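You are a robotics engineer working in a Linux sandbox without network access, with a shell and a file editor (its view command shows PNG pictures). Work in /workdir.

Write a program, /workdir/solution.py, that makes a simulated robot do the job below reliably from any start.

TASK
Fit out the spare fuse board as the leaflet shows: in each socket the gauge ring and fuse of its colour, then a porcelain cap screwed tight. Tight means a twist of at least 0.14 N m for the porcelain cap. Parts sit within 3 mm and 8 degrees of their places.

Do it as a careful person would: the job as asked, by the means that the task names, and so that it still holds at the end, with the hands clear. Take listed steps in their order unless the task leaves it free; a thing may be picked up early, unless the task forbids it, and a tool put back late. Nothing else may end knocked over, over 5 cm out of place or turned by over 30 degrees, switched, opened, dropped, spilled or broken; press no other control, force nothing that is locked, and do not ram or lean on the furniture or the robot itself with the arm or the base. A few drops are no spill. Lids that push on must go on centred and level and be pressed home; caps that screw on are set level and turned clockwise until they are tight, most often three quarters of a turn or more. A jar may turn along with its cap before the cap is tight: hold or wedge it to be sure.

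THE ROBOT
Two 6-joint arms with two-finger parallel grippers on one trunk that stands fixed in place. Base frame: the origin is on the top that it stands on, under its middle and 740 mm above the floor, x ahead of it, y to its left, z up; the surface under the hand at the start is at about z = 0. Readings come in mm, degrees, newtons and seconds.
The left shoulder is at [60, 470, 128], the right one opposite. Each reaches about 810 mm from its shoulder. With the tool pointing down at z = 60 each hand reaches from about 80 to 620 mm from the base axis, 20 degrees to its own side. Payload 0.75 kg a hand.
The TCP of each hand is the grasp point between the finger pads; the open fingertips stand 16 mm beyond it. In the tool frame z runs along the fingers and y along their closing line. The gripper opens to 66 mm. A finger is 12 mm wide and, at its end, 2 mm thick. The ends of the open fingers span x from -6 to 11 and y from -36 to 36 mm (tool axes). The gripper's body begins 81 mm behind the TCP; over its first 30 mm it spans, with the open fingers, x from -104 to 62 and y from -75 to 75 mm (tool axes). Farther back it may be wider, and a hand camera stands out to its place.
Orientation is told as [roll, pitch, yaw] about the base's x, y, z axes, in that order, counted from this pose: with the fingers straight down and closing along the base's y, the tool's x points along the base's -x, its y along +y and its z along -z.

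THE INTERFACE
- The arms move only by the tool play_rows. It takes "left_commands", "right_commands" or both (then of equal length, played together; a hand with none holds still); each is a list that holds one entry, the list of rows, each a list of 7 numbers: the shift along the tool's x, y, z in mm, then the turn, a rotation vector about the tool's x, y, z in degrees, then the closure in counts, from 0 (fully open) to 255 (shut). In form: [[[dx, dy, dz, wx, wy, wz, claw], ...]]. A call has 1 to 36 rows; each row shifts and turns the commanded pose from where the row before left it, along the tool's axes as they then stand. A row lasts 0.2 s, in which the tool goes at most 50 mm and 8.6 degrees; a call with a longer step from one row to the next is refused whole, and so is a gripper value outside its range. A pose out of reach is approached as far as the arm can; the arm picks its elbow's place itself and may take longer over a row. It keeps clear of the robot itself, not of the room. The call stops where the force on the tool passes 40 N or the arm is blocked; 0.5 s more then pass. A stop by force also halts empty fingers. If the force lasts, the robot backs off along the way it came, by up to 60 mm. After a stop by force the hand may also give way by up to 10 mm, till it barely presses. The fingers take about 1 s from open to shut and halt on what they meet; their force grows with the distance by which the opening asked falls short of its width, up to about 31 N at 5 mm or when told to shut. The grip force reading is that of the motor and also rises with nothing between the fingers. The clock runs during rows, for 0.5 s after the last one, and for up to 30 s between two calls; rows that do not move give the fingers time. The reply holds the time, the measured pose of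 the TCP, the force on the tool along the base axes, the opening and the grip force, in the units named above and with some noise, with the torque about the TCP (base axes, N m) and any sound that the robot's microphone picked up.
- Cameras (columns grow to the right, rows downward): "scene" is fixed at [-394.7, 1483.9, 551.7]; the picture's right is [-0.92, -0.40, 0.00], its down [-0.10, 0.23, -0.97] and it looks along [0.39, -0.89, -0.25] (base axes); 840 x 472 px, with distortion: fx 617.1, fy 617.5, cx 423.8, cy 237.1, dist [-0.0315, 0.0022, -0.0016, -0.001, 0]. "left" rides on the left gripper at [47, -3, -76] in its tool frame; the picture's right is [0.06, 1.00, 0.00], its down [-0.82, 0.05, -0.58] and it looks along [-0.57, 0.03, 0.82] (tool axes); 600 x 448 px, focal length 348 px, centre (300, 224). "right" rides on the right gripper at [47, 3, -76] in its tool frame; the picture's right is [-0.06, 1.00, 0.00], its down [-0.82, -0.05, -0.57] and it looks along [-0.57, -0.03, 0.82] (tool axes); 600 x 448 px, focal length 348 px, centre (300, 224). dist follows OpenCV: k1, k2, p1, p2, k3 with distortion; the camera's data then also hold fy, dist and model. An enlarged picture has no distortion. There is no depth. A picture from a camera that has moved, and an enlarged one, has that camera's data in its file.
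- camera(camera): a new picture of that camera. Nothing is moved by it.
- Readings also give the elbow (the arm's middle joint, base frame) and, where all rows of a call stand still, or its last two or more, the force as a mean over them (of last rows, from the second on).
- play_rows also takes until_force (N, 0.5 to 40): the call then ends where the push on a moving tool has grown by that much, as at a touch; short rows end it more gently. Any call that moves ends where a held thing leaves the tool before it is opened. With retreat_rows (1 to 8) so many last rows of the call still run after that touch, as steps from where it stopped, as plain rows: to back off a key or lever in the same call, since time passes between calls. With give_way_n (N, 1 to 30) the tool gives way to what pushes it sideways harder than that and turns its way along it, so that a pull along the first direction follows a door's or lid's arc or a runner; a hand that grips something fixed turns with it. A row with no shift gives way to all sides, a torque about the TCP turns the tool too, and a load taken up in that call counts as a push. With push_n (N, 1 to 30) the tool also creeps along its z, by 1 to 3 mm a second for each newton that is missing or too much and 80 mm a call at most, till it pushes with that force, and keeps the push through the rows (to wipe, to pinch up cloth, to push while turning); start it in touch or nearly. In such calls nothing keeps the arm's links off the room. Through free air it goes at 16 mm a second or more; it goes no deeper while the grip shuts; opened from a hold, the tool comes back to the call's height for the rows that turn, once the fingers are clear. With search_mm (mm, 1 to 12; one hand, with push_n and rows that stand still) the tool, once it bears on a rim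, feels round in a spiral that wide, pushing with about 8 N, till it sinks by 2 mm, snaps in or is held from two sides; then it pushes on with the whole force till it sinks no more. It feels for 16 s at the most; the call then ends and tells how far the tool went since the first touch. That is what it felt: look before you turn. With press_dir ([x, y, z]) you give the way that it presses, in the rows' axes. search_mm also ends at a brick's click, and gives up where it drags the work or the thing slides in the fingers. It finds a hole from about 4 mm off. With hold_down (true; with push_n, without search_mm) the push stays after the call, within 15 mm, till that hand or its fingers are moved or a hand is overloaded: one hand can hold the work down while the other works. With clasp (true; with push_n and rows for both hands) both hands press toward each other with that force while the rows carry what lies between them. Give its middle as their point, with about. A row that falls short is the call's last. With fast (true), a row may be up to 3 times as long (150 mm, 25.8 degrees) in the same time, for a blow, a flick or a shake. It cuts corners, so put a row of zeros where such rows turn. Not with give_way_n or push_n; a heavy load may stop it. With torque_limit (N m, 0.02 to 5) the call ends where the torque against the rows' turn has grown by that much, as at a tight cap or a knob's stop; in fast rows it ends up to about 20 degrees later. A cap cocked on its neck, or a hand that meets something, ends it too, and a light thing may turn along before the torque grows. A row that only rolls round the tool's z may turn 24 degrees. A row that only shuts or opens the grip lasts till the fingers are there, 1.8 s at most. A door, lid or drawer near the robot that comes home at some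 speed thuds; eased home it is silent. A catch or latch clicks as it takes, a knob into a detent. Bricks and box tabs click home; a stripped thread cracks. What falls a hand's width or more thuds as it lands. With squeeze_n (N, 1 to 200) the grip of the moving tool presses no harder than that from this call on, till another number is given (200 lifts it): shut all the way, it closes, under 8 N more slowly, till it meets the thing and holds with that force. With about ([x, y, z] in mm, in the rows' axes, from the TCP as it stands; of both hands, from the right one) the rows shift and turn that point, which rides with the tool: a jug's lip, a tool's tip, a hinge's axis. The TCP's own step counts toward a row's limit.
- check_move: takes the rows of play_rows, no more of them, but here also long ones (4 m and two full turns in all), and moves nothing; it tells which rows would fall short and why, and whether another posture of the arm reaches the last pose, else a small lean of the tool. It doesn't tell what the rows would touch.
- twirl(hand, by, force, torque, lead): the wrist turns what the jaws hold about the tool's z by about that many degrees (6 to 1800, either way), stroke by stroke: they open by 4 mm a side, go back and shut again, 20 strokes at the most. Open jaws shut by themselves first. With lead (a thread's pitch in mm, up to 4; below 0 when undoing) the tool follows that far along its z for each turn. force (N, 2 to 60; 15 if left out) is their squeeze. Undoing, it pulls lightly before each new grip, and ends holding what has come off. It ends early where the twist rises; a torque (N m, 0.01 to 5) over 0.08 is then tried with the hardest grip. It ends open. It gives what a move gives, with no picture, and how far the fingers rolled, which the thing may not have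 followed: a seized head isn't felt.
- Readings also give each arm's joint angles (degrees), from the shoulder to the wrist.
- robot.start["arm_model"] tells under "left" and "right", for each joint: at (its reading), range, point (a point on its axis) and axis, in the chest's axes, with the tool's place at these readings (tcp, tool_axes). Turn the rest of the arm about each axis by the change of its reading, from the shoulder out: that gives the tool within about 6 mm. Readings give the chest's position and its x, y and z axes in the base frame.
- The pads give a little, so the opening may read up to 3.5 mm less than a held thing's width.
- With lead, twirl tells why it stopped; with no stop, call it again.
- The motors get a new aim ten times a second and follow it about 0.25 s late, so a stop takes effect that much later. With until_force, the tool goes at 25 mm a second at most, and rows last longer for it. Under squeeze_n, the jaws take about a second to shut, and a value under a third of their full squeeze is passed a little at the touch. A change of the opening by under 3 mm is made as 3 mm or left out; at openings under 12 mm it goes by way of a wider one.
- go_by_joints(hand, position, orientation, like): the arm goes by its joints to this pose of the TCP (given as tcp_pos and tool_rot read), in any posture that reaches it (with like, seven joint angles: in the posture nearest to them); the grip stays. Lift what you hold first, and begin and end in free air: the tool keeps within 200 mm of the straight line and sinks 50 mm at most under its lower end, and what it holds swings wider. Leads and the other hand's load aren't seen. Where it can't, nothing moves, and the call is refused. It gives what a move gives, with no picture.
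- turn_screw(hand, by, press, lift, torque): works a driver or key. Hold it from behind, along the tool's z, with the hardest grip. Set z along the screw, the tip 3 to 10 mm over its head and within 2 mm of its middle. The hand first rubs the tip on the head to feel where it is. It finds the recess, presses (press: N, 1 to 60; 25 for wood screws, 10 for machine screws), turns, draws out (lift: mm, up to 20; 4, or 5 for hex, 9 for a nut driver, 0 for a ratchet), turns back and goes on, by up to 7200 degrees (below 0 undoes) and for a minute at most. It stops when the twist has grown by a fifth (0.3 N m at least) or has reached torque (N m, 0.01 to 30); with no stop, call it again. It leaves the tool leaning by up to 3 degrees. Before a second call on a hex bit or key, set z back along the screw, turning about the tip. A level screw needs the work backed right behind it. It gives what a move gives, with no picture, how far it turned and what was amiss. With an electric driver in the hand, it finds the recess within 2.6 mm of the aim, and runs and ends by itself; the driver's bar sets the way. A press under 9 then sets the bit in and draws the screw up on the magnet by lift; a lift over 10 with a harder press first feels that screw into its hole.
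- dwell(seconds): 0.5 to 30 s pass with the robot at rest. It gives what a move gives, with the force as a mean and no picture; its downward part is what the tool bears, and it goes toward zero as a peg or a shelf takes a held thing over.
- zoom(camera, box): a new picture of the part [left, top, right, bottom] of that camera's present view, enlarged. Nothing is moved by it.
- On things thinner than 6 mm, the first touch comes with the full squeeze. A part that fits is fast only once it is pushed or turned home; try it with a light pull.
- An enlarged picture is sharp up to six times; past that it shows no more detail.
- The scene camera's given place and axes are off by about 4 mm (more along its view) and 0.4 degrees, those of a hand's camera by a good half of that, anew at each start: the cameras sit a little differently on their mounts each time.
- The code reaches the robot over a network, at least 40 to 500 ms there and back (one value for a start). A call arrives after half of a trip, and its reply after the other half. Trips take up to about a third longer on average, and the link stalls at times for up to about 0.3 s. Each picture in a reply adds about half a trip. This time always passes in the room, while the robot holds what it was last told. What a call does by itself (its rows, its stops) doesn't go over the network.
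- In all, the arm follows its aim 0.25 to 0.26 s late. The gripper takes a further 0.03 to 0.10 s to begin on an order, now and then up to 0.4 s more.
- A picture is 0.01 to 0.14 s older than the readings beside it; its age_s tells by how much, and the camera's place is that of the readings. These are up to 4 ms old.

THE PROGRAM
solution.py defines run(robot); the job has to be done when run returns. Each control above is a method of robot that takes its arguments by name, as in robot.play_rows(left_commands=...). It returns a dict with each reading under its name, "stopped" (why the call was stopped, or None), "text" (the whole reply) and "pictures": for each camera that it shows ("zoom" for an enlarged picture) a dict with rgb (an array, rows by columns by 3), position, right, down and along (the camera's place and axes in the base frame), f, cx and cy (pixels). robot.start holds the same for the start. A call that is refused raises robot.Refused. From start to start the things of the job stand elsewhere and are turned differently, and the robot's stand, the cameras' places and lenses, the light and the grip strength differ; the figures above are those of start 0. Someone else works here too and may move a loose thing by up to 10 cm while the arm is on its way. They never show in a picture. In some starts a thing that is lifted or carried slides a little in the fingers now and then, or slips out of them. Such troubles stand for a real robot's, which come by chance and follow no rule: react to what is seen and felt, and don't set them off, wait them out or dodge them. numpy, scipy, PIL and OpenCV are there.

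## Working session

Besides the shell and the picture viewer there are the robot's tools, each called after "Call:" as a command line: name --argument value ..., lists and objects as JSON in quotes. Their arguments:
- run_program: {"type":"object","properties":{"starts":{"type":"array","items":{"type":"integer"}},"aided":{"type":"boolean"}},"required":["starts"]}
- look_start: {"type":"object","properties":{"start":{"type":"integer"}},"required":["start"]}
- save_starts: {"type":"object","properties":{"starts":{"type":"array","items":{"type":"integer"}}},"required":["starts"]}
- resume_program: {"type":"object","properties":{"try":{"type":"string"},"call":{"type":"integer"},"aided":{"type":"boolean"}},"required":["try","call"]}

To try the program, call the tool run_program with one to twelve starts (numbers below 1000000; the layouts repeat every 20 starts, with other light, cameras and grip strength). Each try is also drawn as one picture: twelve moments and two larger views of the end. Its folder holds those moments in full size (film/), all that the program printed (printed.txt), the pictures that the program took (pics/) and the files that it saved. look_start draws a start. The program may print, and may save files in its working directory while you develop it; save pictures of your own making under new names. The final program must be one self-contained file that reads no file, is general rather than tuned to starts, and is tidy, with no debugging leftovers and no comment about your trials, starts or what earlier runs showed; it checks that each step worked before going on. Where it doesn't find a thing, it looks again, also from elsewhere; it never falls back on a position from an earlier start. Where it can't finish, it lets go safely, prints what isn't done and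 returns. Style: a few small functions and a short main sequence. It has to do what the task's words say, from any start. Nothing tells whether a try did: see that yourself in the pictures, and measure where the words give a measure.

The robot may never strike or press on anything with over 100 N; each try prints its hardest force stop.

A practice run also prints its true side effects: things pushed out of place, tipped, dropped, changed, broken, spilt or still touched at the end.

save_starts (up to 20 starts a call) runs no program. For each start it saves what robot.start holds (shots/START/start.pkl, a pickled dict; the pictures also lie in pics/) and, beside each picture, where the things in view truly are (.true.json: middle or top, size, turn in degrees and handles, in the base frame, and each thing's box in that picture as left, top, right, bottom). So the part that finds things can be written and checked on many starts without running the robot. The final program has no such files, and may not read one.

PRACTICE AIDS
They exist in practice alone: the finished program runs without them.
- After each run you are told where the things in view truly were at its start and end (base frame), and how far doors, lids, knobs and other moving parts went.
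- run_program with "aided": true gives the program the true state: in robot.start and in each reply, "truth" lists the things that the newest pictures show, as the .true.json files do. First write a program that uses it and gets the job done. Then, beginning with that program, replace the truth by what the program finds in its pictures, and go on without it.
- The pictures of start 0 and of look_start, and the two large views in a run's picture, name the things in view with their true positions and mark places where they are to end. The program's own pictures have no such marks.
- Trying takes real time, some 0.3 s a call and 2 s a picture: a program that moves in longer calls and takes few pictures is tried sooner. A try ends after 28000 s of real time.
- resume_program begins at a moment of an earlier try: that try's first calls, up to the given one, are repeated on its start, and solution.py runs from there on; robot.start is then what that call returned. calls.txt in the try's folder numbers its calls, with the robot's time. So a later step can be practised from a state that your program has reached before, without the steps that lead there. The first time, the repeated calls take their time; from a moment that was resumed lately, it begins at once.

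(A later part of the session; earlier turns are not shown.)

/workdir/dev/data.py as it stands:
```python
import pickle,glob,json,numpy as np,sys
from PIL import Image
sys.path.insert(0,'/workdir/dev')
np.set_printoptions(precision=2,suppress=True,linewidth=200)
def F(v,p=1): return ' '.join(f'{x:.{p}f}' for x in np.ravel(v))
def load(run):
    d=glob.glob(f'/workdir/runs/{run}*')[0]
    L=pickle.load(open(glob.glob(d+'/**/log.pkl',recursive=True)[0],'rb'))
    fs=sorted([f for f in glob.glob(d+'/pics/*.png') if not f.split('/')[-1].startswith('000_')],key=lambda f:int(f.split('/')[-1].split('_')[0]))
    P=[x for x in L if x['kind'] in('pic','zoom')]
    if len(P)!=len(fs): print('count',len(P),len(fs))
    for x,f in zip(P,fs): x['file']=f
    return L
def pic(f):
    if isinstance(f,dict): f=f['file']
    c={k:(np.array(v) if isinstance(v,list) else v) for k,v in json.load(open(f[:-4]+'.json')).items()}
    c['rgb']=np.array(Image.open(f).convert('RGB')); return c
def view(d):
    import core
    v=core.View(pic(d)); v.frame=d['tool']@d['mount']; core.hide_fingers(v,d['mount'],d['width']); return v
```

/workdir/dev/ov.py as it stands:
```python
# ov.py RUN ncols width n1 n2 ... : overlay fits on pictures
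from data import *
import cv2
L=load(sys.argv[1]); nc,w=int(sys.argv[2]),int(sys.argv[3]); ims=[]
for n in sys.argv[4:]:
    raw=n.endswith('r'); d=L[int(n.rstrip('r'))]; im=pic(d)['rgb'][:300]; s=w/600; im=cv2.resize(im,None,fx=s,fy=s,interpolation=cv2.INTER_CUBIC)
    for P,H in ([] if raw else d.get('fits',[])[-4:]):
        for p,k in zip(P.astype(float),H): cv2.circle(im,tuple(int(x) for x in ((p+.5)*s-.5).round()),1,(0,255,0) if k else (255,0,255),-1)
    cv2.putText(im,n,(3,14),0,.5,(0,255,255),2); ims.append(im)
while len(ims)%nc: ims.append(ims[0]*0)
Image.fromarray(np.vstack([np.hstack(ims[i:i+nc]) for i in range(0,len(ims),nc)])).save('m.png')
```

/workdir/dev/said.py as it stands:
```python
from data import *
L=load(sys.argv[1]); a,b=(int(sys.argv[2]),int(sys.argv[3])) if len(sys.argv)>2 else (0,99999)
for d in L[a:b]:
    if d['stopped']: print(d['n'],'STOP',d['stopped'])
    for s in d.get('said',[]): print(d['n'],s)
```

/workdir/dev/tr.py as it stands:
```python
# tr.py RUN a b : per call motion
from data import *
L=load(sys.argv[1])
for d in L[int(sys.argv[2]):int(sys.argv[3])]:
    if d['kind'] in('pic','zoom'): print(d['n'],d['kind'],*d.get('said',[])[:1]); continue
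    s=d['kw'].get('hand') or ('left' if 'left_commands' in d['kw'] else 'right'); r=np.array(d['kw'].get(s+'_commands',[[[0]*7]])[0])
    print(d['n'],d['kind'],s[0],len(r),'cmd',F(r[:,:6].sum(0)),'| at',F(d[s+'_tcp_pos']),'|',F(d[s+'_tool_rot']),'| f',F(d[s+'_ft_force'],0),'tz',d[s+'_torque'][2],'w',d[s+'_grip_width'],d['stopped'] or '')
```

Call:
run_program --starts '[1,5,8,18,12,14,16,10]' --aided true

```text
start 1: the program ran to its end; ended at 1659 s after 853 calls; force stops 0; side effects: none; picture: runs/019_start1/film.png
truly, at the start (base frame, mm): spare fuse board middle [408.0, -52.0, 27.0], turned -78.0 degrees; gauge ring middle [304.0, 220.0, 12.0], turned -82.0 degrees; fuse cartridge middle [449.0, 301.0, 32.0], turned -82.0 degrees; gauge ring middle [356.0, 354.0, 12.0], turned -82.0 degrees; fuse cartridge middle [461.0, 214.0, 32.0], turned -82.0 degrees; gauge ring middle [330.0, 285.0, 12.0], turned -82.0 degrees; fuse cartridge middle [437.0, 388.0, 32.0], turned -82.0 degrees; gauge ring middle [287.0, 339.0, 12.0], turned -82.0 degrees; fuse cartridge middle [455.0, 257.0, 32.0], turned -82.0 degrees; gauge ring middle [374.0, 225.0, 12.0], turned -82.0 degrees; fuse cartridge middle [443.0, 344.0, 32.0], turned -82.0 degrees; porcelain cap middle [285.0, -385.0, 24.0], turned 70.0 degrees; porcelain cap middle [105.0, -267.0, 19.0], turned 59.0 degrees; porcelain cap middle [360.0, -382.0, 24.0], turned -90.0 degrees; porcelain cap middle [425.0, -322.0, 24.0], turned -90.0 degrees; porcelain cap middle [425.0, -442.0, 24.0], turned -90.0 degrees
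truly, at the end (base frame, mm): spare fuse board middle [407.0, -52.0, 27.0], turned -78.0 degrees; fuse cartridge middle [395.0, 74.0, 53.0], turned -80.0 degrees; fuse cartridge middle [408.0, 12.0, 53.0], turned -132.0 degrees; gauge ring middle [421.0, -50.0, 35.0], turned -178.0 degrees; fuse cartridge middle [421.0, -49.0, 53.0], turned -137.0 degrees; gauge ring middle [433.0, -111.0, 35.0], turned 135.0 degrees; fuse cartridge middle [433.0, -111.0, 53.0], turned 101.0 degrees; porcelain cap middle [408.0, 13.0, 63.0], turned 93.0 degrees; porcelain cap middle [421.0, -49.0, 63.0], turned -69.0 degrees; porcelain cap middle [395.0, 74.0, 63.0], turned -14.0 degrees; porcelain cap middle [433.0, -111.0, 63.0], turned -177.0 degrees; porcelain cap tray middle [385.0, -382.0, 7.0], turned -90.0 degrees; fuse tray middle [390.0, 296.0, 11.0], turned -82.0 degrees; yellow t-shirt middle [442.0, 549.0, 32.0], its own corners (two of the hem, then the upper outer ends) [[521.0, 553.0, 1.0], [449.0, 545.0, 1.0], [393.0, 647.0, 1.0], [497.0, 472.0, 1.0]], the middle of its top edge [358.0, 571.0, 5.0], 20% lying open
All rings, fuses and caps are fitted.

start 5: the program ran to its end; ended at 1484 s after 879 calls; force stops 0; side effects: none; picture: runs/019_start5/film.png
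truly, at the start (base frame, mm): spare fuse board middle [403.0, -55.0, 27.0], turned -85.0 degrees; gauge ring middle [305.0, 254.0, 12.0], turned -94.0 degrees; fuse cartridge middle [464.0, 302.0, 32.0], turned -94.0 degrees; gauge ring middle [384.0, 373.0, 12.0], turned -94.0 degrees; fuse cartridge middle [457.0, 214.0, 32.0], turned -94.0 degrees; gauge ring middle [344.0, 311.0, 12.0], turned -94.0 degrees; fuse cartridge middle [471.0, 390.0, 32.0], turned -94.0 degrees; gauge ring middle [314.0, 374.0, 12.0], turned -94.0 degrees; fuse cartridge middle [461.0, 258.0, 32.0], turned -94.0 degrees; gauge ring middle [374.0, 244.0, 12.0], turned -94.0 degrees; fuse cartridge middle [467.0, 346.0, 32.0], turned -94.0 degrees; porcelain cap middle [228.0, -387.0, 24.0], turned -96.0 degrees; porcelain cap middle [232.0, -487.0, 24.0], turned -87.0 degrees; porcelain cap middle [335.0, -395.0, 24.0], turned -91.0 degrees; porcelain cap middle [402.0, -336.0, 24.0], turned -91.0 degrees; porcelain cap middle [399.0, -456.0, 24.0], turned -91.0 degrees
truly, at the end (base frame, mm): spare fuse board middle [401.0, -54.0, 27.0], turned -84.0 degrees; fuse cartridge middle [402.0, 73.0, 53.0], turned -95.0 degrees; fuse cartridge middle [409.0, 10.0, 53.0], turned -153.0 degrees; gauge ring middle [414.0, -53.0, 35.0], turned 112.0 degrees; fuse cartridge middle [415.0, -53.0, 53.0], turned -158.0 degrees; gauge ring middle [422.0, -115.0, 35.0], turned 107.0 degrees; fuse cartridge middle [421.0, -116.0, 53.0], turned 80.0 degrees; porcelain cap middle [428.0, -178.0, 63.0], turned 148.0 degrees; porcelain cap middle [421.0, -116.0, 63.0], turned -169.0 degrees; porcelain cap middle [402.0, 72.0, 63.0], turned -9.0 degrees; porcelain cap middle [409.0, 10.0, 63.0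], turned -139.0 degrees; porcelain cap middle [415.0, -53.0, 63.0], turned 162.0 degrees; porcelain cap tray middle [358.0, -395.0, 7.0], turned -91.0 degrees; fuse tray middle [402.0, 309.0, 11.0], turned -94.0 degrees; yellow t-shirt middle [442.0, 549.0, 32.0], its own corners (two of the hem, then the upper outer ends) [[521.0, 553.0, 1.0], [449.0, 545.0, 1.0], [393.0, 647.0, 1.0], [496.0, 472.0, 1.0]], the middle of its top edge [358.0, 571.0, 5.0], 20% lying open; fuse board leaflet middle [639.0, -132.0, 133.0], turned -89.0 degrees
All rings, fuses and caps are fitted.

start 8: the program ran to its end; ended at 1363 s after 743 calls; force stops 0; side effects: none; picture: runs/019_start8/film.png
truly, at the start (base frame, mm): spare fuse board middle [375.0, 38.0, 27.0], turned -90.0 degrees; gauge ring middle [285.0, 298.0, 12.0], turned -90.0 degrees; fuse cartridge middle [440.0, 358.0, 32.0], turned -90.0 degrees; gauge ring middle [355.0, 423.0, 12.0], turned -90.0 degrees; fuse cartridge middle [440.0, 270.0, 32.0], turned -90.0 degrees; gauge ring middle [320.0, 358.0, 12.0], turned -90.0 degrees; fuse cartridge middle [440.0, 446.0, 32.0], turned -90.0 degrees; gauge ring middle [285.0, 418.0, 12.0], turned -90.0 degrees; fuse cartridge middle [440.0, 314.0, 32.0], turned -90.0 degrees; gauge ring middle [355.0, 293.0, 12.0], turned -90.0 degrees; fuse cartridge middle [440.0, 402.0, 32.0], turned -90.0 degrees; porcelain cap middle [136.0, -259.0, 19.0], turned -40.0 degrees; porcelain cap middle [178.0, -341.0, 19.0], turned -46.0 degrees; porcelain cap middle [360.0, -282.0, 24.0], turned -90.0 degrees; porcelain cap middle [425.0, -222.0, 24.0], turned -90.0 degrees; porcelain cap middle [425.0, -342.0, 24.0], turned -90.0 degrees
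truly, at the end (base frame, mm): spare fuse board middle [371.0, 39.0, 27.0], turned -91.0 degrees; fuse cartridge middle [386.0, 101.0, 53.0], turned -90.0 degrees; fuse cartridge middle [385.0, 38.0, 53.0], turned -92.0 degrees; fuse cartridge middle [385.0, -25.0, 53.0], turned -149.0 degrees; porcelain cap middle [385.0, 39.0, 63.0], turned -27.0 degrees; porcelain cap middle [384.0, -24.0, 63.0], turned 146.0 degrees; porcelain cap middle [386.0, 165.0, 63.0], turned -26.0 degrees; porcelain cap middle [384.0, -87.0, 63.0], turned 179.0 degrees; porcelain cap middle [386.0, 102.0, 63.0], turned 5.0 degrees; fuse tray middle [380.0, 360.0, 11.0], turned -90.0 degrees; porcelain cap tray middle [385.0, -282.0, 7.0], turned -90.0 degrees; yellow t-shirt middle [442.0, 649.0, 32.0], its own corners (two of the hem, then the upper outer ends) [[521.0, 653.0, 1.0], [449.0, 645.0, 1.0], [393.0, 747.0, 1.0], [497.0, 572.0, 1.0]], the middle of its top edge [358.0, 671.0, 5.0], 20% lying open
All rings, fuses and caps are fitted.

start 18: the program ran to its end; ended at 1344 s after 817 calls; force stops 0; side effects: none; picture: runs/019_start18/film.png
truly, at the start (base frame, mm): spare fuse board middle [411.0, 45.0, 27.0], turned -92.0 degrees; gauge ring middle [278.0, 349.0, 12.0], turned -95.0 degrees; fuse cartridge middle [438.0, 396.0, 32.0], turned -95.0 degrees; gauge ring middle [358.0, 468.0, 12.0], turned -95.0 degrees; fuse cartridge middle [430.0, 308.0, 32.0], turned -95.0 degrees; gauge ring middle [318.0, 406.0, 12.0], turned -95.0 degrees; fuse cartridge middle [445.0, 484.0, 32.0], turned -95.0 degrees; gauge ring middle [288.0, 468.0, 12.0], turned -95.0 degrees; fuse cartridge middle [434.0, 352.0, 32.0], turned -95.0 degrees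; gauge ring middle [348.0, 338.0, 12.0], turned -95.0 degrees; fuse cartridge middle [441.0, 440.0, 32.0], turned -95.0 degrees; porcelain cap middle [266.0, -266.0, 24.0], turned 105.0 degrees; porcelain cap middle [175.0, -400.0, 19.0], turned 75.0 degrees; porcelain cap middle [360.0, -282.0, 24.0], turned -90.0 degrees; porcelain cap middle [425.0, -222.0, 24.0], turned -90.0 degrees; porcelain cap middle [425.0, -342.0, 24.0], turned -90.0 degrees
truly, at the end (base frame, mm): spare fuse board middle [408.0, 44.0, 27.0], turned -92.0 degrees; fuse cartridge middle [424.0, 107.0, 53.0], turned -87.0 degrees; fuse cartridge middle [421.0, 44.0, 53.0], turned -145.0 degrees; fuse cartridge middle [419.0, -20.0, 53.0], turned -151.0 degrees; porcelain cap middle [416.0, -82.0, 63.0], turned -32.0 degrees; porcelain cap middle [422.0, 44.0, 63.0], turned 92.0 degrees; porcelain cap middle [427.0, 170.0, 63.0], turned -29.0 degrees; porcelain cap middle [419.0, -19.0, 63.0], turned -129.0 degrees; porcelain cap middle [424.0, 107.0, 63.0], turned 9.0 degrees; porcelain cap tray middle [385.0, -282.0, 7.0], turned -90.0 degrees; fuse tray middle [377.0, 401.0, 11.0], turned -95.0 degrees; yellow t-shirt middle [442.0, 649.0, 32.0], its own corners (two of the hem, then the upper outer ends) [[521.0, 653.0, 1.0], [449.0, 645.0, 1.0], [393.0, 747.0, 1.0], [497.0, 572.0, 1.0]], the middle of its top edge [358.0, 671.0, 5.0], 20% lying open
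All rings, fuses and caps are fitted.

start 12: the program ran to its end; ended at 1352 s after 774 calls; force stops 0; side effects: none; picture: runs/019_start12/film.png
truly, at the start (base frame, mm): spare fuse board middle [339.0, -9.0, 27.0], turned -88.0 degrees; gauge ring middle [235.0, 248.0, 12.0], turned -90.0 degrees; fuse cartridge middle [390.0, 308.0, 32.0], turned -90.0 degrees; gauge ring middle [305.0, 373.0, 12.0], turned -90.0 degrees; fuse cartridge middle [390.0, 220.0, 32.0], turned -90.0 degrees; gauge ring middle [270.0, 308.0, 12.0], turned -90.0 degrees; fuse cartridge middle [390.0, 396.0, 32.0], turned -90.0 degrees; gauge ring middle [235.0, 368.0, 12.0], turned -90.0 degrees; fuse cartridge middle [390.0, 264.0, 32.0], turned -90.0 degrees; gauge ring middle [305.0, 243.0, 12.0], turned -90.0 degrees; fuse cartridge middle [390.0, 352.0, 32.0], turned -90.0 degrees; porcelain cap middle [234.0, -336.0, 24.0], turned -83.0 degrees; porcelain cap middle [193.0, -424.0, 24.0], turned 23.0 degrees; porcelain cap middle [292.0, -358.0, 24.0], turned -93.0 degrees; porcelain cap middle [360.0, -301.0, 24.0], turned -93.0 degrees; porcelain cap middle [355.0, -421.0, 24.0], turned -93.0 degrees
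truly, at the end (base frame, mm): spare fuse board middle [337.0, -10.0, 27.0], turned -88.0 degrees; fuse cartridge middle [347.0, 116.0, 53.0], turned -66.0 degrees; fuse cartridge middle [349.0, 53.0, 53.0], turned -89.0 degrees; gauge ring middle [351.0, -10.0, 35.0], turned -107.0 degrees; fuse cartridge middle [351.0, -10.0, 53.0], turned -149.0 degrees; gauge ring middle [354.0, -72.0, 35.0], turned 114.0 degrees; fuse cartridge middle [354.0, -72.0, 53.0], turned -152.0 degrees; porcelain cap middle [353.0, -72.0, 63.0], turned 152.0 degrees; porcelain cap middle [351.0, -9.0, 63.0], turned -57.0 degrees; porcelain cap middle [347.0, 117.0, 63.0], turned -12.0 degrees; porcelain cap middle [349.0, 54.0, 63.0], turned 4.0 degrees; porcelain cap middle [355.0, -135.0, 63.0], turned 177.0 degrees; porcelain cap tray middle [317.0, -360.0, 7.0], turned -93.0 degrees; fuse tray middle [330.0, 311.0, 11.0], turned -90.0 degrees; yellow t-shirt middle [392.0, 599.0, 32.0], its own corners (two of the hem, then the upper outer ends) [[471.0, 603.0, 1.0], [399.0, 595.0, 1.0], [343.0, 697.0, 1.0], [447.0, 522.0, 1.0]], the middle of its top edge [308.0, 621.0, 5.0], 20% lying open
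All rings, fuses and caps are fitted.

start 14: the program ran to its end; ended at 1484 s after 896 calls; force stops 0; side effects: none; picture: runs/019_start14/film.png
truly, at the start (base frame, mm): spare fuse board middle [325.0, 38.0, 27.0], turned -90.0 degrees; gauge ring middle [232.0, 319.0, 12.0], turned -90.0 degrees; fuse cartridge middle [387.0, 379.0, 32.0], turned -90.0 degrees; gauge ring middle [303.0, 444.0, 12.0], turned -90.0 degrees; fuse cartridge middle [387.0, 291.0, 32.0], turned -90.0 degrees; gauge ring middle [267.0, 379.0, 12.0], turned -90.0 degrees; fuse cartridge middle [388.0, 467.0, 32.0], turned -90.0 degrees; gauge ring middle [233.0, 439.0, 12.0], turned -90.0 degrees; fuse cartridge middle [387.0, 335.0, 32.0], turned -90.0 degrees; gauge ring middle [302.0, 314.0, 12.0], turned -90.0 degrees; fuse cartridge middle [387.0, 423.0, 32.0], turned -90.0 degrees; porcelain cap middle [211.0, -346.0, 24.0], turned 142.0 degrees; porcelain cap middle [120.0, -225.0, 19.0], turned 63.0 degrees; porcelain cap middle [310.0, -282.0, 24.0], turned -90.0 degrees; porcelain cap middle [375.0, -222.0, 24.0], turned -90.0 degrees; porcelain cap middle [375.0, -342.0, 24.0], turned -90.0 degrees
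truly, at the end (base frame, mm): spare fuse board middle [322.0, 38.0, 27.0], turned -90.0 degrees; fuse cartridge middle [336.0, 102.0, 53.0], turned -90.0 degrees; fuse cartridge middle [337.0, 38.0, 53.0], turned -91.0 degrees; fuse cartridge middle [336.0, -24.0, 53.0], turned -158.0 degrees; porcelain cap middle [336.0, -25.0, 63.0], turned 12.0 degrees; porcelain cap middle [336.0, 38.0, 63.0], turned 84.0 degrees; porcelain cap middle [336.0, 101.0, 63.0], turned -27.0 degrees; porcelain cap middle [336.0, -88.0, 63.0], turned 179.0 degrees; porcelain cap middle [336.0, 164.0, 63.0], turned -85.0 degrees; fuse tray middle [326.0, 380.0, 11.0], turned -90.0 degrees; porcelain cap tray middle [335.0, -282.0, 7.0], turned -90.0 degrees; yellow t-shirt middle [392.0, 649.0, 32.0], its own corners (two of the hem, then the upper outer ends) [[471.0, 653.0, 1.0], [399.0, 645.0, 1.0], [343.0, 747.0, 1.0], [447.0, 572.0, 1.0]], the middle of its top edge [308.0, 671.0, 5.0], 20% lying open
ring for the grey socket: it is not seated
cap for the green socket: it is not where it was
All rings, fuses and caps are fitted.

start 16: the program ran to its end; ended at 1373 s after 765 calls; force stops 0; side effects: none; picture: runs/019_start16/film.png
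truly, at the start (base frame, mm): spare fuse board middle [353.0, 57.0, 27.0], turned -90.0 degrees; gauge ring middle [258.0, 340.0, 12.0], turned -93.0 degrees; fuse cartridge middle [416.0, 393.0, 32.0], turned -93.0 degrees; gauge ring middle [334.0, 462.0, 12.0], turned -93.0 degrees; fuse cartridge middle [412.0, 305.0, 32.0], turned -93.0 degrees; gauge ring middle [296.0, 398.0, 12.0], turned -93.0 degrees; fuse cartridge middle [420.0, 481.0, 32.0], turned -93.0 degrees; gauge ring middle [264.0, 460.0, 12.0], turned -93.0 degrees; fuse cartridge middle [414.0, 349.0, 32.0], turned -93.0 degrees; gauge ring middle [328.0, 332.0, 12.0], turned -93.0 degrees; fuse cartridge middle [418.0, 437.0, 32.0], turned -93.0 degrees; porcelain cap middle [240.0, -378.0, 24.0], turned -68.0 degrees; porcelain cap middle [87.0, -296.0, 19.0], turned 159.0 degrees; porcelain cap middle [310.0, -282.0, 24.0], turned -90.0 degrees; porcelain cap middle [375.0, -222.0, 24.0], turned -90.0 degrees; porcelain cap middle [375.0, -342.0, 24.0], turned -90.0 degrees
truly, at the end (base frame, mm): spare fuse board middle [351.0, 56.0, 27.0], turned -91.0 degrees; fuse cartridge middle [366.0, 119.0, 53.0], turned -95.0 degrees; fuse cartridge middle [365.0, 56.0, 53.0], turned -94.0 degrees; fuse cartridge middle [364.0, -7.0, 53.0], turned -157.0 degrees; porcelain cap middle [363.0, -70.0, 63.0], turned 173.0 degrees; porcelain cap middle [365.0, 56.0, 63.0], turned 171.0 degrees; porcelain cap middle [365.0, 119.0, 63.0], turned -34.0 degrees; porcelain cap middle [364.0, -7.0, 63.0], turned -142.0 degrees; porcelain cap middle [366.0, 182.0, 63.0], turned 4.0 degrees; porcelain cap tray middle [335.0, -282.0, 7.0], turned -90.0 degrees; fuse tray middle [357.0, 396.0, 11.0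], turned -93.0 degrees; yellow t-shirt middle [392.0, 649.0, 32.0], its own corners (two of the hem, then the upper outer ends) [[471.0, 653.0, 1.0], [399.0, 645.0, 1.0], [343.0, 747.0, 1.0], [447.0, 572.0, 1.0]], the middle of its top edge [308.0, 671.0, 5.0], 20% lying open
All rings, fuses and caps are fitted.

start 10: the program ran to its end; ended at 1294 s after 733 calls; force stops 0; side effects: none; picture: runs/019_start10/film.png
truly, at the start (base frame, mm): spare fuse board middle [389.0, 45.0, 27.0], turned -94.0 degrees; gauge ring middle [285.0, 298.0, 12.0], turned -90.0 degrees; fuse cartridge middle [440.0, 358.0, 32.0], turned -90.0 degrees; gauge ring middle [355.0, 423.0, 12.0], turned -90.0 degrees; fuse cartridge middle [440.0, 270.0, 32.0], turned -90.0 degrees; gauge ring middle [320.0, 358.0, 12.0], turned -90.0 degrees; fuse cartridge middle [440.0, 446.0, 32.0], turned -90.0 degrees; gauge ring middle [285.0, 418.0, 12.0], turned -90.0 degrees; fuse cartridge middle [440.0, 314.0, 32.0], turned -90.0 degrees; gauge ring middle [355.0, 293.0, 12.0], turned -90.0 degrees; fuse cartridge middle [440.0, 402.0, 32.0], turned -90.0 degrees; porcelain cap middle [307.0, -342.0, 24.0], turned -171.0 degrees; porcelain cap middle [143.0, -297.0, 19.0], turned -102.0 degrees; porcelain cap middle [360.0, -282.0, 24.0], turned -90.0 degrees; porcelain cap middle [425.0, -222.0, 24.0], turned -90.0 degrees; porcelain cap middle [425.0, -342.0, 24.0], turned -90.0 degrees
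truly, at the end (base frame, mm): spare fuse board middle [387.0, 47.0, 27.0], turned -95.0 degrees; fuse cartridge middle [405.0, 108.0, 53.0], turned -90.0 degrees; fuse cartridge middle [401.0, 46.0, 53.0], turned -125.0 degrees; fuse cartridge middle [395.0, -17.0, 53.0], turned -167.0 degrees; porcelain cap middle [411.0, 171.0, 63.0], turned -104.0 degrees; porcelain cap middle [401.0, 46.0, 63.0], turned -89.0 degrees; porcelain cap middle [406.0, 108.0, 63.0], turned -26.0 degrees; porcelain cap middle [396.0, -17.0, 63.0], turned -146.0 degrees; porcelain cap middle [391.0, -80.0, 63.0], turned -177.0 degrees; fuse tray middle [377.0, 360.0, 11.0], turned -90.0 degrees; porcelain cap tray middle [385.0, -282.0, 7.0], turned -90.0 degrees; yellow t-shirt middle [442.0, 649.0, 32.0], its own corners (two of the hem, then the upper outer ends) [[521.0, 653.0, 1.0], [449.0, 645.0, 1.0], [393.0, 747.0, 1.0], [497.0, 572.0, 1.0]], the middle of its top edge [358.0, 671.0, 5.0], 20% lying open
All rings, fuses and caps are fitted.
```

```bash
cd /workdir/dev; cat > sumy.py <<'E'
from data import *
import re,collections
for run in sys.argv[1:]:
  for dd in sorted(glob.glob(f'/workdir/runs/{run}*')):
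    r=dd.split('/')[-1]; L=pickle.load(open(glob.glob(dd+'/**/log.pkl',recursive=True)[0],'rb'))
    S=collections.defaultdict(list); kind=None
    for d in L:
        for s in d.get('said',[]):
            w=s.split()
            if w[0]=='=====': kind=w[1]
            if w[0]=='seat': S['seat'+kind].append(f"{w[1][1:]}/{float(w[2]):.0f}")
            if w[0]=='tight': S['tight'].append(f"{w[1]}:{max(map(float,w[3:])):.2f}")
            if w[0]=='MISHAP': S['mis'].append(f"{d['n']} {s[7:]};")
            if w[0]=='cal': S['cal'].append(' '.join(w[1:3]))
            if w[0]=='held' and (np.abs(np.float32(w[5:8])).max()>3 or abs(float(w[10]))>5): S['slide'].append(f"{d['n']}{kind[0]}:"+','.join(w[5:8]+w[10:11]))
    print(r); [print('  ',k,*v) for k,v in S.items()]
E
python3 sumy.py 019; python3 -c "
from data import *
L=load('019_start14'); print(L[-1]['truth'][:3])"
```

```text
019_start1
   cal 8 2.4
   seatring .68/-1 .66/-1 .56/-2 .57/-1 .48/-4
   slide 206r:3.5,-0.2,3.3,-0.4
   seatfuse .80/4 .81/3 .84/3 .83/2 .67/3
   tight 811:0.32 807:0.32 827:0.37 824:0.30 825:0.34
   seatcap .72/0 .70/0 .65/0 .71/0 .73/0
019_start10
   cal 8 2.0
   seatring .72/0 .72/-1 .62/1 .66/0 .50/-5
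   seatfuse .79/4 .80/4 .74/3 .78/3 .73/3
   tight 811:0.30 820:0.31 821:0.32 847:0.32 827:0.49
   seatcap .75/0 .71/0 .68/0 .76/0 .76/0
019_start12
   cal 8 2.3
   seatring .68/-2 .63/-1 .59/-5 .61/-5 .45/-2
   seatfuse .79/3 .82/2 .79/1 .77/1 .68/1
   tight 809:0.33 819:0.33 814:0.32 809:0.31 821:0.30
   seatcap .70/0 .72/0 .62/0 .73/2 .73/0
019_start14
   cal 8 2.3
   seatring .70/-2 .65/-4 .53/-5 .56/-1 .64/8 .70/9 .65/8 .70/9 .47/-4
   mis 193 ring for the grey socket it is not seated; 413 cap for the green socket it is not where it was;
   seatfuse .79/3 .80/4 .76/3 .82/3 .71/4
   tight 819:0.31 823:0.33 827:0.53 813:0.30 812:0.37
   seatcap .75/0 .75/0 .70/0 .79/2 .78/2
019_start16
   cal 8 2.4
   seatring .71/0 .73/-2 .65/-2 .58/1 .51/3
   seatfuse .82/2 .80/2 .78/1 .78/3 .67/3
   tight 820:0.35 827:0.29 806:0.30 843:0.35 810:0.36
   seatcap .75/0 .76/0 .70/0 .76/2 .77/0
019_start18
   cal 8 2.4
   seatring .76/-4 .69/-3 .62/-2 .69/-5 .60/-4
   seatfuse .79/3 .79/1 .79/4 .75/1 .75/2
   tight 805:0.31 813:0.34 807:0.31 814:0.45 804:0.31
   seatcap .71/0 .72/0 .70/0 .74/0 .72/0
019_start5
   cal 8 2.7
   seatring .68/3 .62/-3 .57/-3 .58/-4 .47/-2
   seatfuse .78/3 .82/2 .85/3 .83/4 .65/3
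   slide 500c:0.2,0.1,-5.3,0.5
   tight 806:0.33 880:0.31 826:0.29 816:0.39 841:0.26
   seatcap .75/0 .74/0 .68/0 .76/0 .77/0
019_start8
   cal 8 1.8
   seatring .68/-4 .74/-2 .67/0 .61/-3 .51/-2
   seatfuse .79/3 .80/1 .71/2 .82/1 .71/4
   tight 821:0.30 819:0.33 826:0.32 860:0.41 824:0.31
   seatcap .74/0 .74/2 .71/0 .78/0 .77/0
[{'name': 'spare fuse board', 'centre': [322.0, 38.0, 27.0], 'size': [320.0, 110.0, 54.0], 'yaw': -90.0, 'tilt': 0, 'foot_top_z': [0.0, 54.0]}, {'name': 'gauge ring', 'centre': [337.0, 163.0, 35.0], 'size': [25.0, 25.0, 14.0], 'yaw': -43.0, 'tilt': 0, 'foot_top_z': [28.0, 42.0]}, {'name': 'fuse cartridge', 'centre': [336.0, 164.0, 53.0], 'size': [21.0, 21.0, 49.0], 'yaw': -89.0, 'tilt': 0, 'foot_top_z': [29.0, 78.0]}]
```

```bash
cd /workdir/dev; python3 said.py 019_start14 172 225; python3 - <<'E'
from data import *
L=load('019_start14'); last=None
for d in L[175:225]:
    for t in d.get('truth') or []:
        if t['name']=='gauge ring' and abs(t['centre'][1]-38)<25:
            s=(t['centre'],t['tilt'])
            if s!=last: print(d['n'],s)
            last=s
E
python3 said.py 019_start14 405 425
```

```text
185 descend 14 0.8 -0.5 -0.7 4.4
190 board 171 0.74 d 0.1 -0.1 0.1 r 0.2 0.4 0.0
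190 seat 0.64 8.0
192 moving 0.8
193 board 163 0.77 d -0.5 0.2 0.0 r 0.2 0.2 -0.0
193 seat 0.70 9.0
193 MISHAP ring for the grey socket it is not seated
193 ===== ring 2 1
195 board 371 0.92 d 0.0 1.6 1.5 r 0.2 0.2 0.0
197 board 172 0.74 d 0.4 -1.7 -1.6 r 0.2 0.4 -0.0
197 seat 0.65 8.0
199 moving 0.8
200 board 154 0.75 d -0.0 0.2 0.0 r 0.2 0.2 0.0
200 seat 0.70 9.0
211 descend 10 -1.6 0.7 0.3 0.0
216 board 190 0.83 d 0.1 -0.0 0.3 r 0.2 0.4 -0.0
216 seat 0.47 -4.0
216 ===== fuse 0 0
218 spot 385.6 376.0 32.8 tilt 0 113 1.37 True
220 spot 384.6 375.7 35.7 tilt 0 118 1.60 True
222 last 384.0 375.3 36.6 126 1.65
175 ([338.0, 39.0, 62.0], 1)
178 ([337.0, 37.0, 62.0], 1)
180 ([338.0, 37.0, 61.0], 1)
181 ([338.0, 37.0, 60.0], 0)
182 ([339.0, 36.0, 59.0], 0)
183 ([339.0, 36.0, 59.0], 1)
184 ([339.0, 37.0, 59.0], 2)
185 ([339.0, 37.0, 58.0], 9)
187 ([339.0, 38.0, 54.0], 23)
205 ([338.0, 38.0, 54.0], 23)
206 ([338.0, 38.0, 54.0], 22)
208 ([339.0, 38.0, 35.0], 0)
410 moving 1.1
411 spot 189.7 -1.0 24.7 tilt 0 128 1.74 True
413 last 182.7 0.7 25.0 0 0.02
413 MISHAP cap for the green socket it is not where it was
413 ===== cap 0 1
417 board 281 0.94 d -0.6 2.0 1.3 r 0.3 0.3 0.1
420 spot 155.7 -90.6 22.4 tilt 88 162 1.35 True
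423 moving 1.4
424 spot 155.3 -93.8 18.0 tilt 88 141 1.33 True
424 stand_up 0.0 False
```

```bash
cd /workdir/dev; python3 - <<'E'
from data import *
L=load('019_start14'); last=None
for d in L[385:500]:
    for t in d.get('truth') or []:
        if t['name']=='porcelain cap' and abs(t['centre'][1])<150:
            s=(t['centre'],t['tilt'])
            if last is None or np.abs(np.subtract(s[0],last[0])).max()>6 or abs(s[1]-last[1])>8: print(d['n'],round(d['time'],1),s); last=s
E
python3 tr.py 019_start14 402 416; python3 ov.py 019_start14 3 400 411 413 420
```

```text
390 567.3 ([220.0, -51.0, 112.0], 2)
391 571.1 ([197.0, -1.0, 31.0], 1)
398 575.5 ([194.0, 1.0, 24.0], 1)
412 598.7 ([165.0, -90.0, 19.0], 88)
435 650.7 ([196.0, -68.0, 116.0], 93)
436 653.3 ([198.0, -66.0, 34.0], 92)
440 655.3 ([198.0, -66.0, 25.0], 92)
444 658.5 ([196.0, -66.0, 18.0], 92)
464 683.1 ([196.0, -55.0, 47.0], 3)
468 685.4 ([194.0, -59.0, 38.0], 2)
469 686.2 ([194.0, -60.0, 31.0], 2)
475 691.0 ([194.0, -59.0, 24.0], 3)
497 719.1 ([195.0, -1.0, 33.0], 1)
402 play r 1 cmd -0.1 0.1 2.9 0.0 -0.0 -0.0 | at 189.9 7.6 34.0 | -2.9 1.2 117.3 | f -0 -1 14 tz 0.0 w 33.2 
403 play r 1 cmd -0.1 0.1 2.9 0.0 -0.0 -0.0 | at 190.2 8.3 33.8 | -3.0 1.0 117.3 | f 0 2 17 tz -0.02 w 33.2 
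404 play r 1 cmd -0.1 0.1 2.7 0.0 -0.0 -0.0 | at 190.4 8.4 33.5 | -3.1 1.0 117.3 | f -0 -2 20 tz -0.02 w 33.2 
405 play r 1 cmd 0.2 -0.5 -10.1 0.0 -0.0 -0.0 | at 190.4 8.4 33.5 | -3.1 1.0 117.3 | f -1 -4 3 tz 0.0 w 33.2 
406 play r 2 cmd -0.0 0.0 0.0 0.0 -0.0 -0.0 | at 189.9 6.3 30.4 | -2.6 1.6 117.3 | f -2 -12 0 tz 0.05 w 50.2 
407 play r 9 cmd 1.2 -4.7 -47.8 1.0 -0.8 0.3 | at 190.4 4.9 63.4 | -2.3 2.2 117.0 | f -1 1 -7 tz -0.02 w 50.2 
408 play r 30 cmd 235.0 -191.2 -123.8 -0.1 2.5 115.9 | at 258.0 -341.8 206.7 | -0.5 -2.2 1.5 | f 6 5 2 tz 0.06 w 66.0 
409 play l 25 cmd -141.4 -296.2 104.4 0.5 0.6 75.0 | at 195.9 -0.6 103.7 | 1.8 0.5 -75.6 | f 0 1 4 tz 0.01 w 66.0 
410 pic moving 1.1
411 pic spot 189.7 -1.0 24.7 tilt 0 128 1.74 True
412 play l 4 cmd -2.6 -2.9 29.5 0.3 -0.4 0.2 | at 195.1 -4.5 73.0 | 1.8 0.2 -75.8 | f 1 -1 3 tz -0.01 w 50.0 
413 pic last 182.7 0.7 25.0 0 0.02
414 play l 2 cmd 0.0 0.0 0.0 -0.0 -0.0 -0.0 | at 195.1 -4.6 72.3 | 1.8 0.1 -75.9 | f 1 -2 4 tz 0.02 w 50.0 
415 play l 9 cmd -2.2 1.6 -50.8 -0.1 -1.8 -0.1 | at 195.0 -3.0 105.4 | 1.8 0.4 -76.0 | f 0 -2 -7 tz -0.02 w 50.0 
```

View /workdir/dev/m.png

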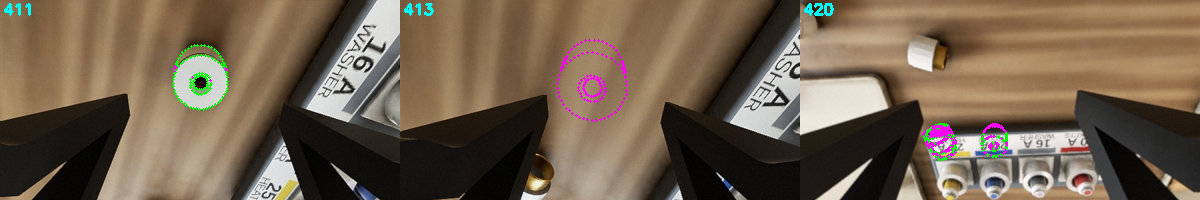

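```bash
cd /workdir/dev; cp v1.py v2.py v3.py v4.py old/
```

```text
(no output)
```

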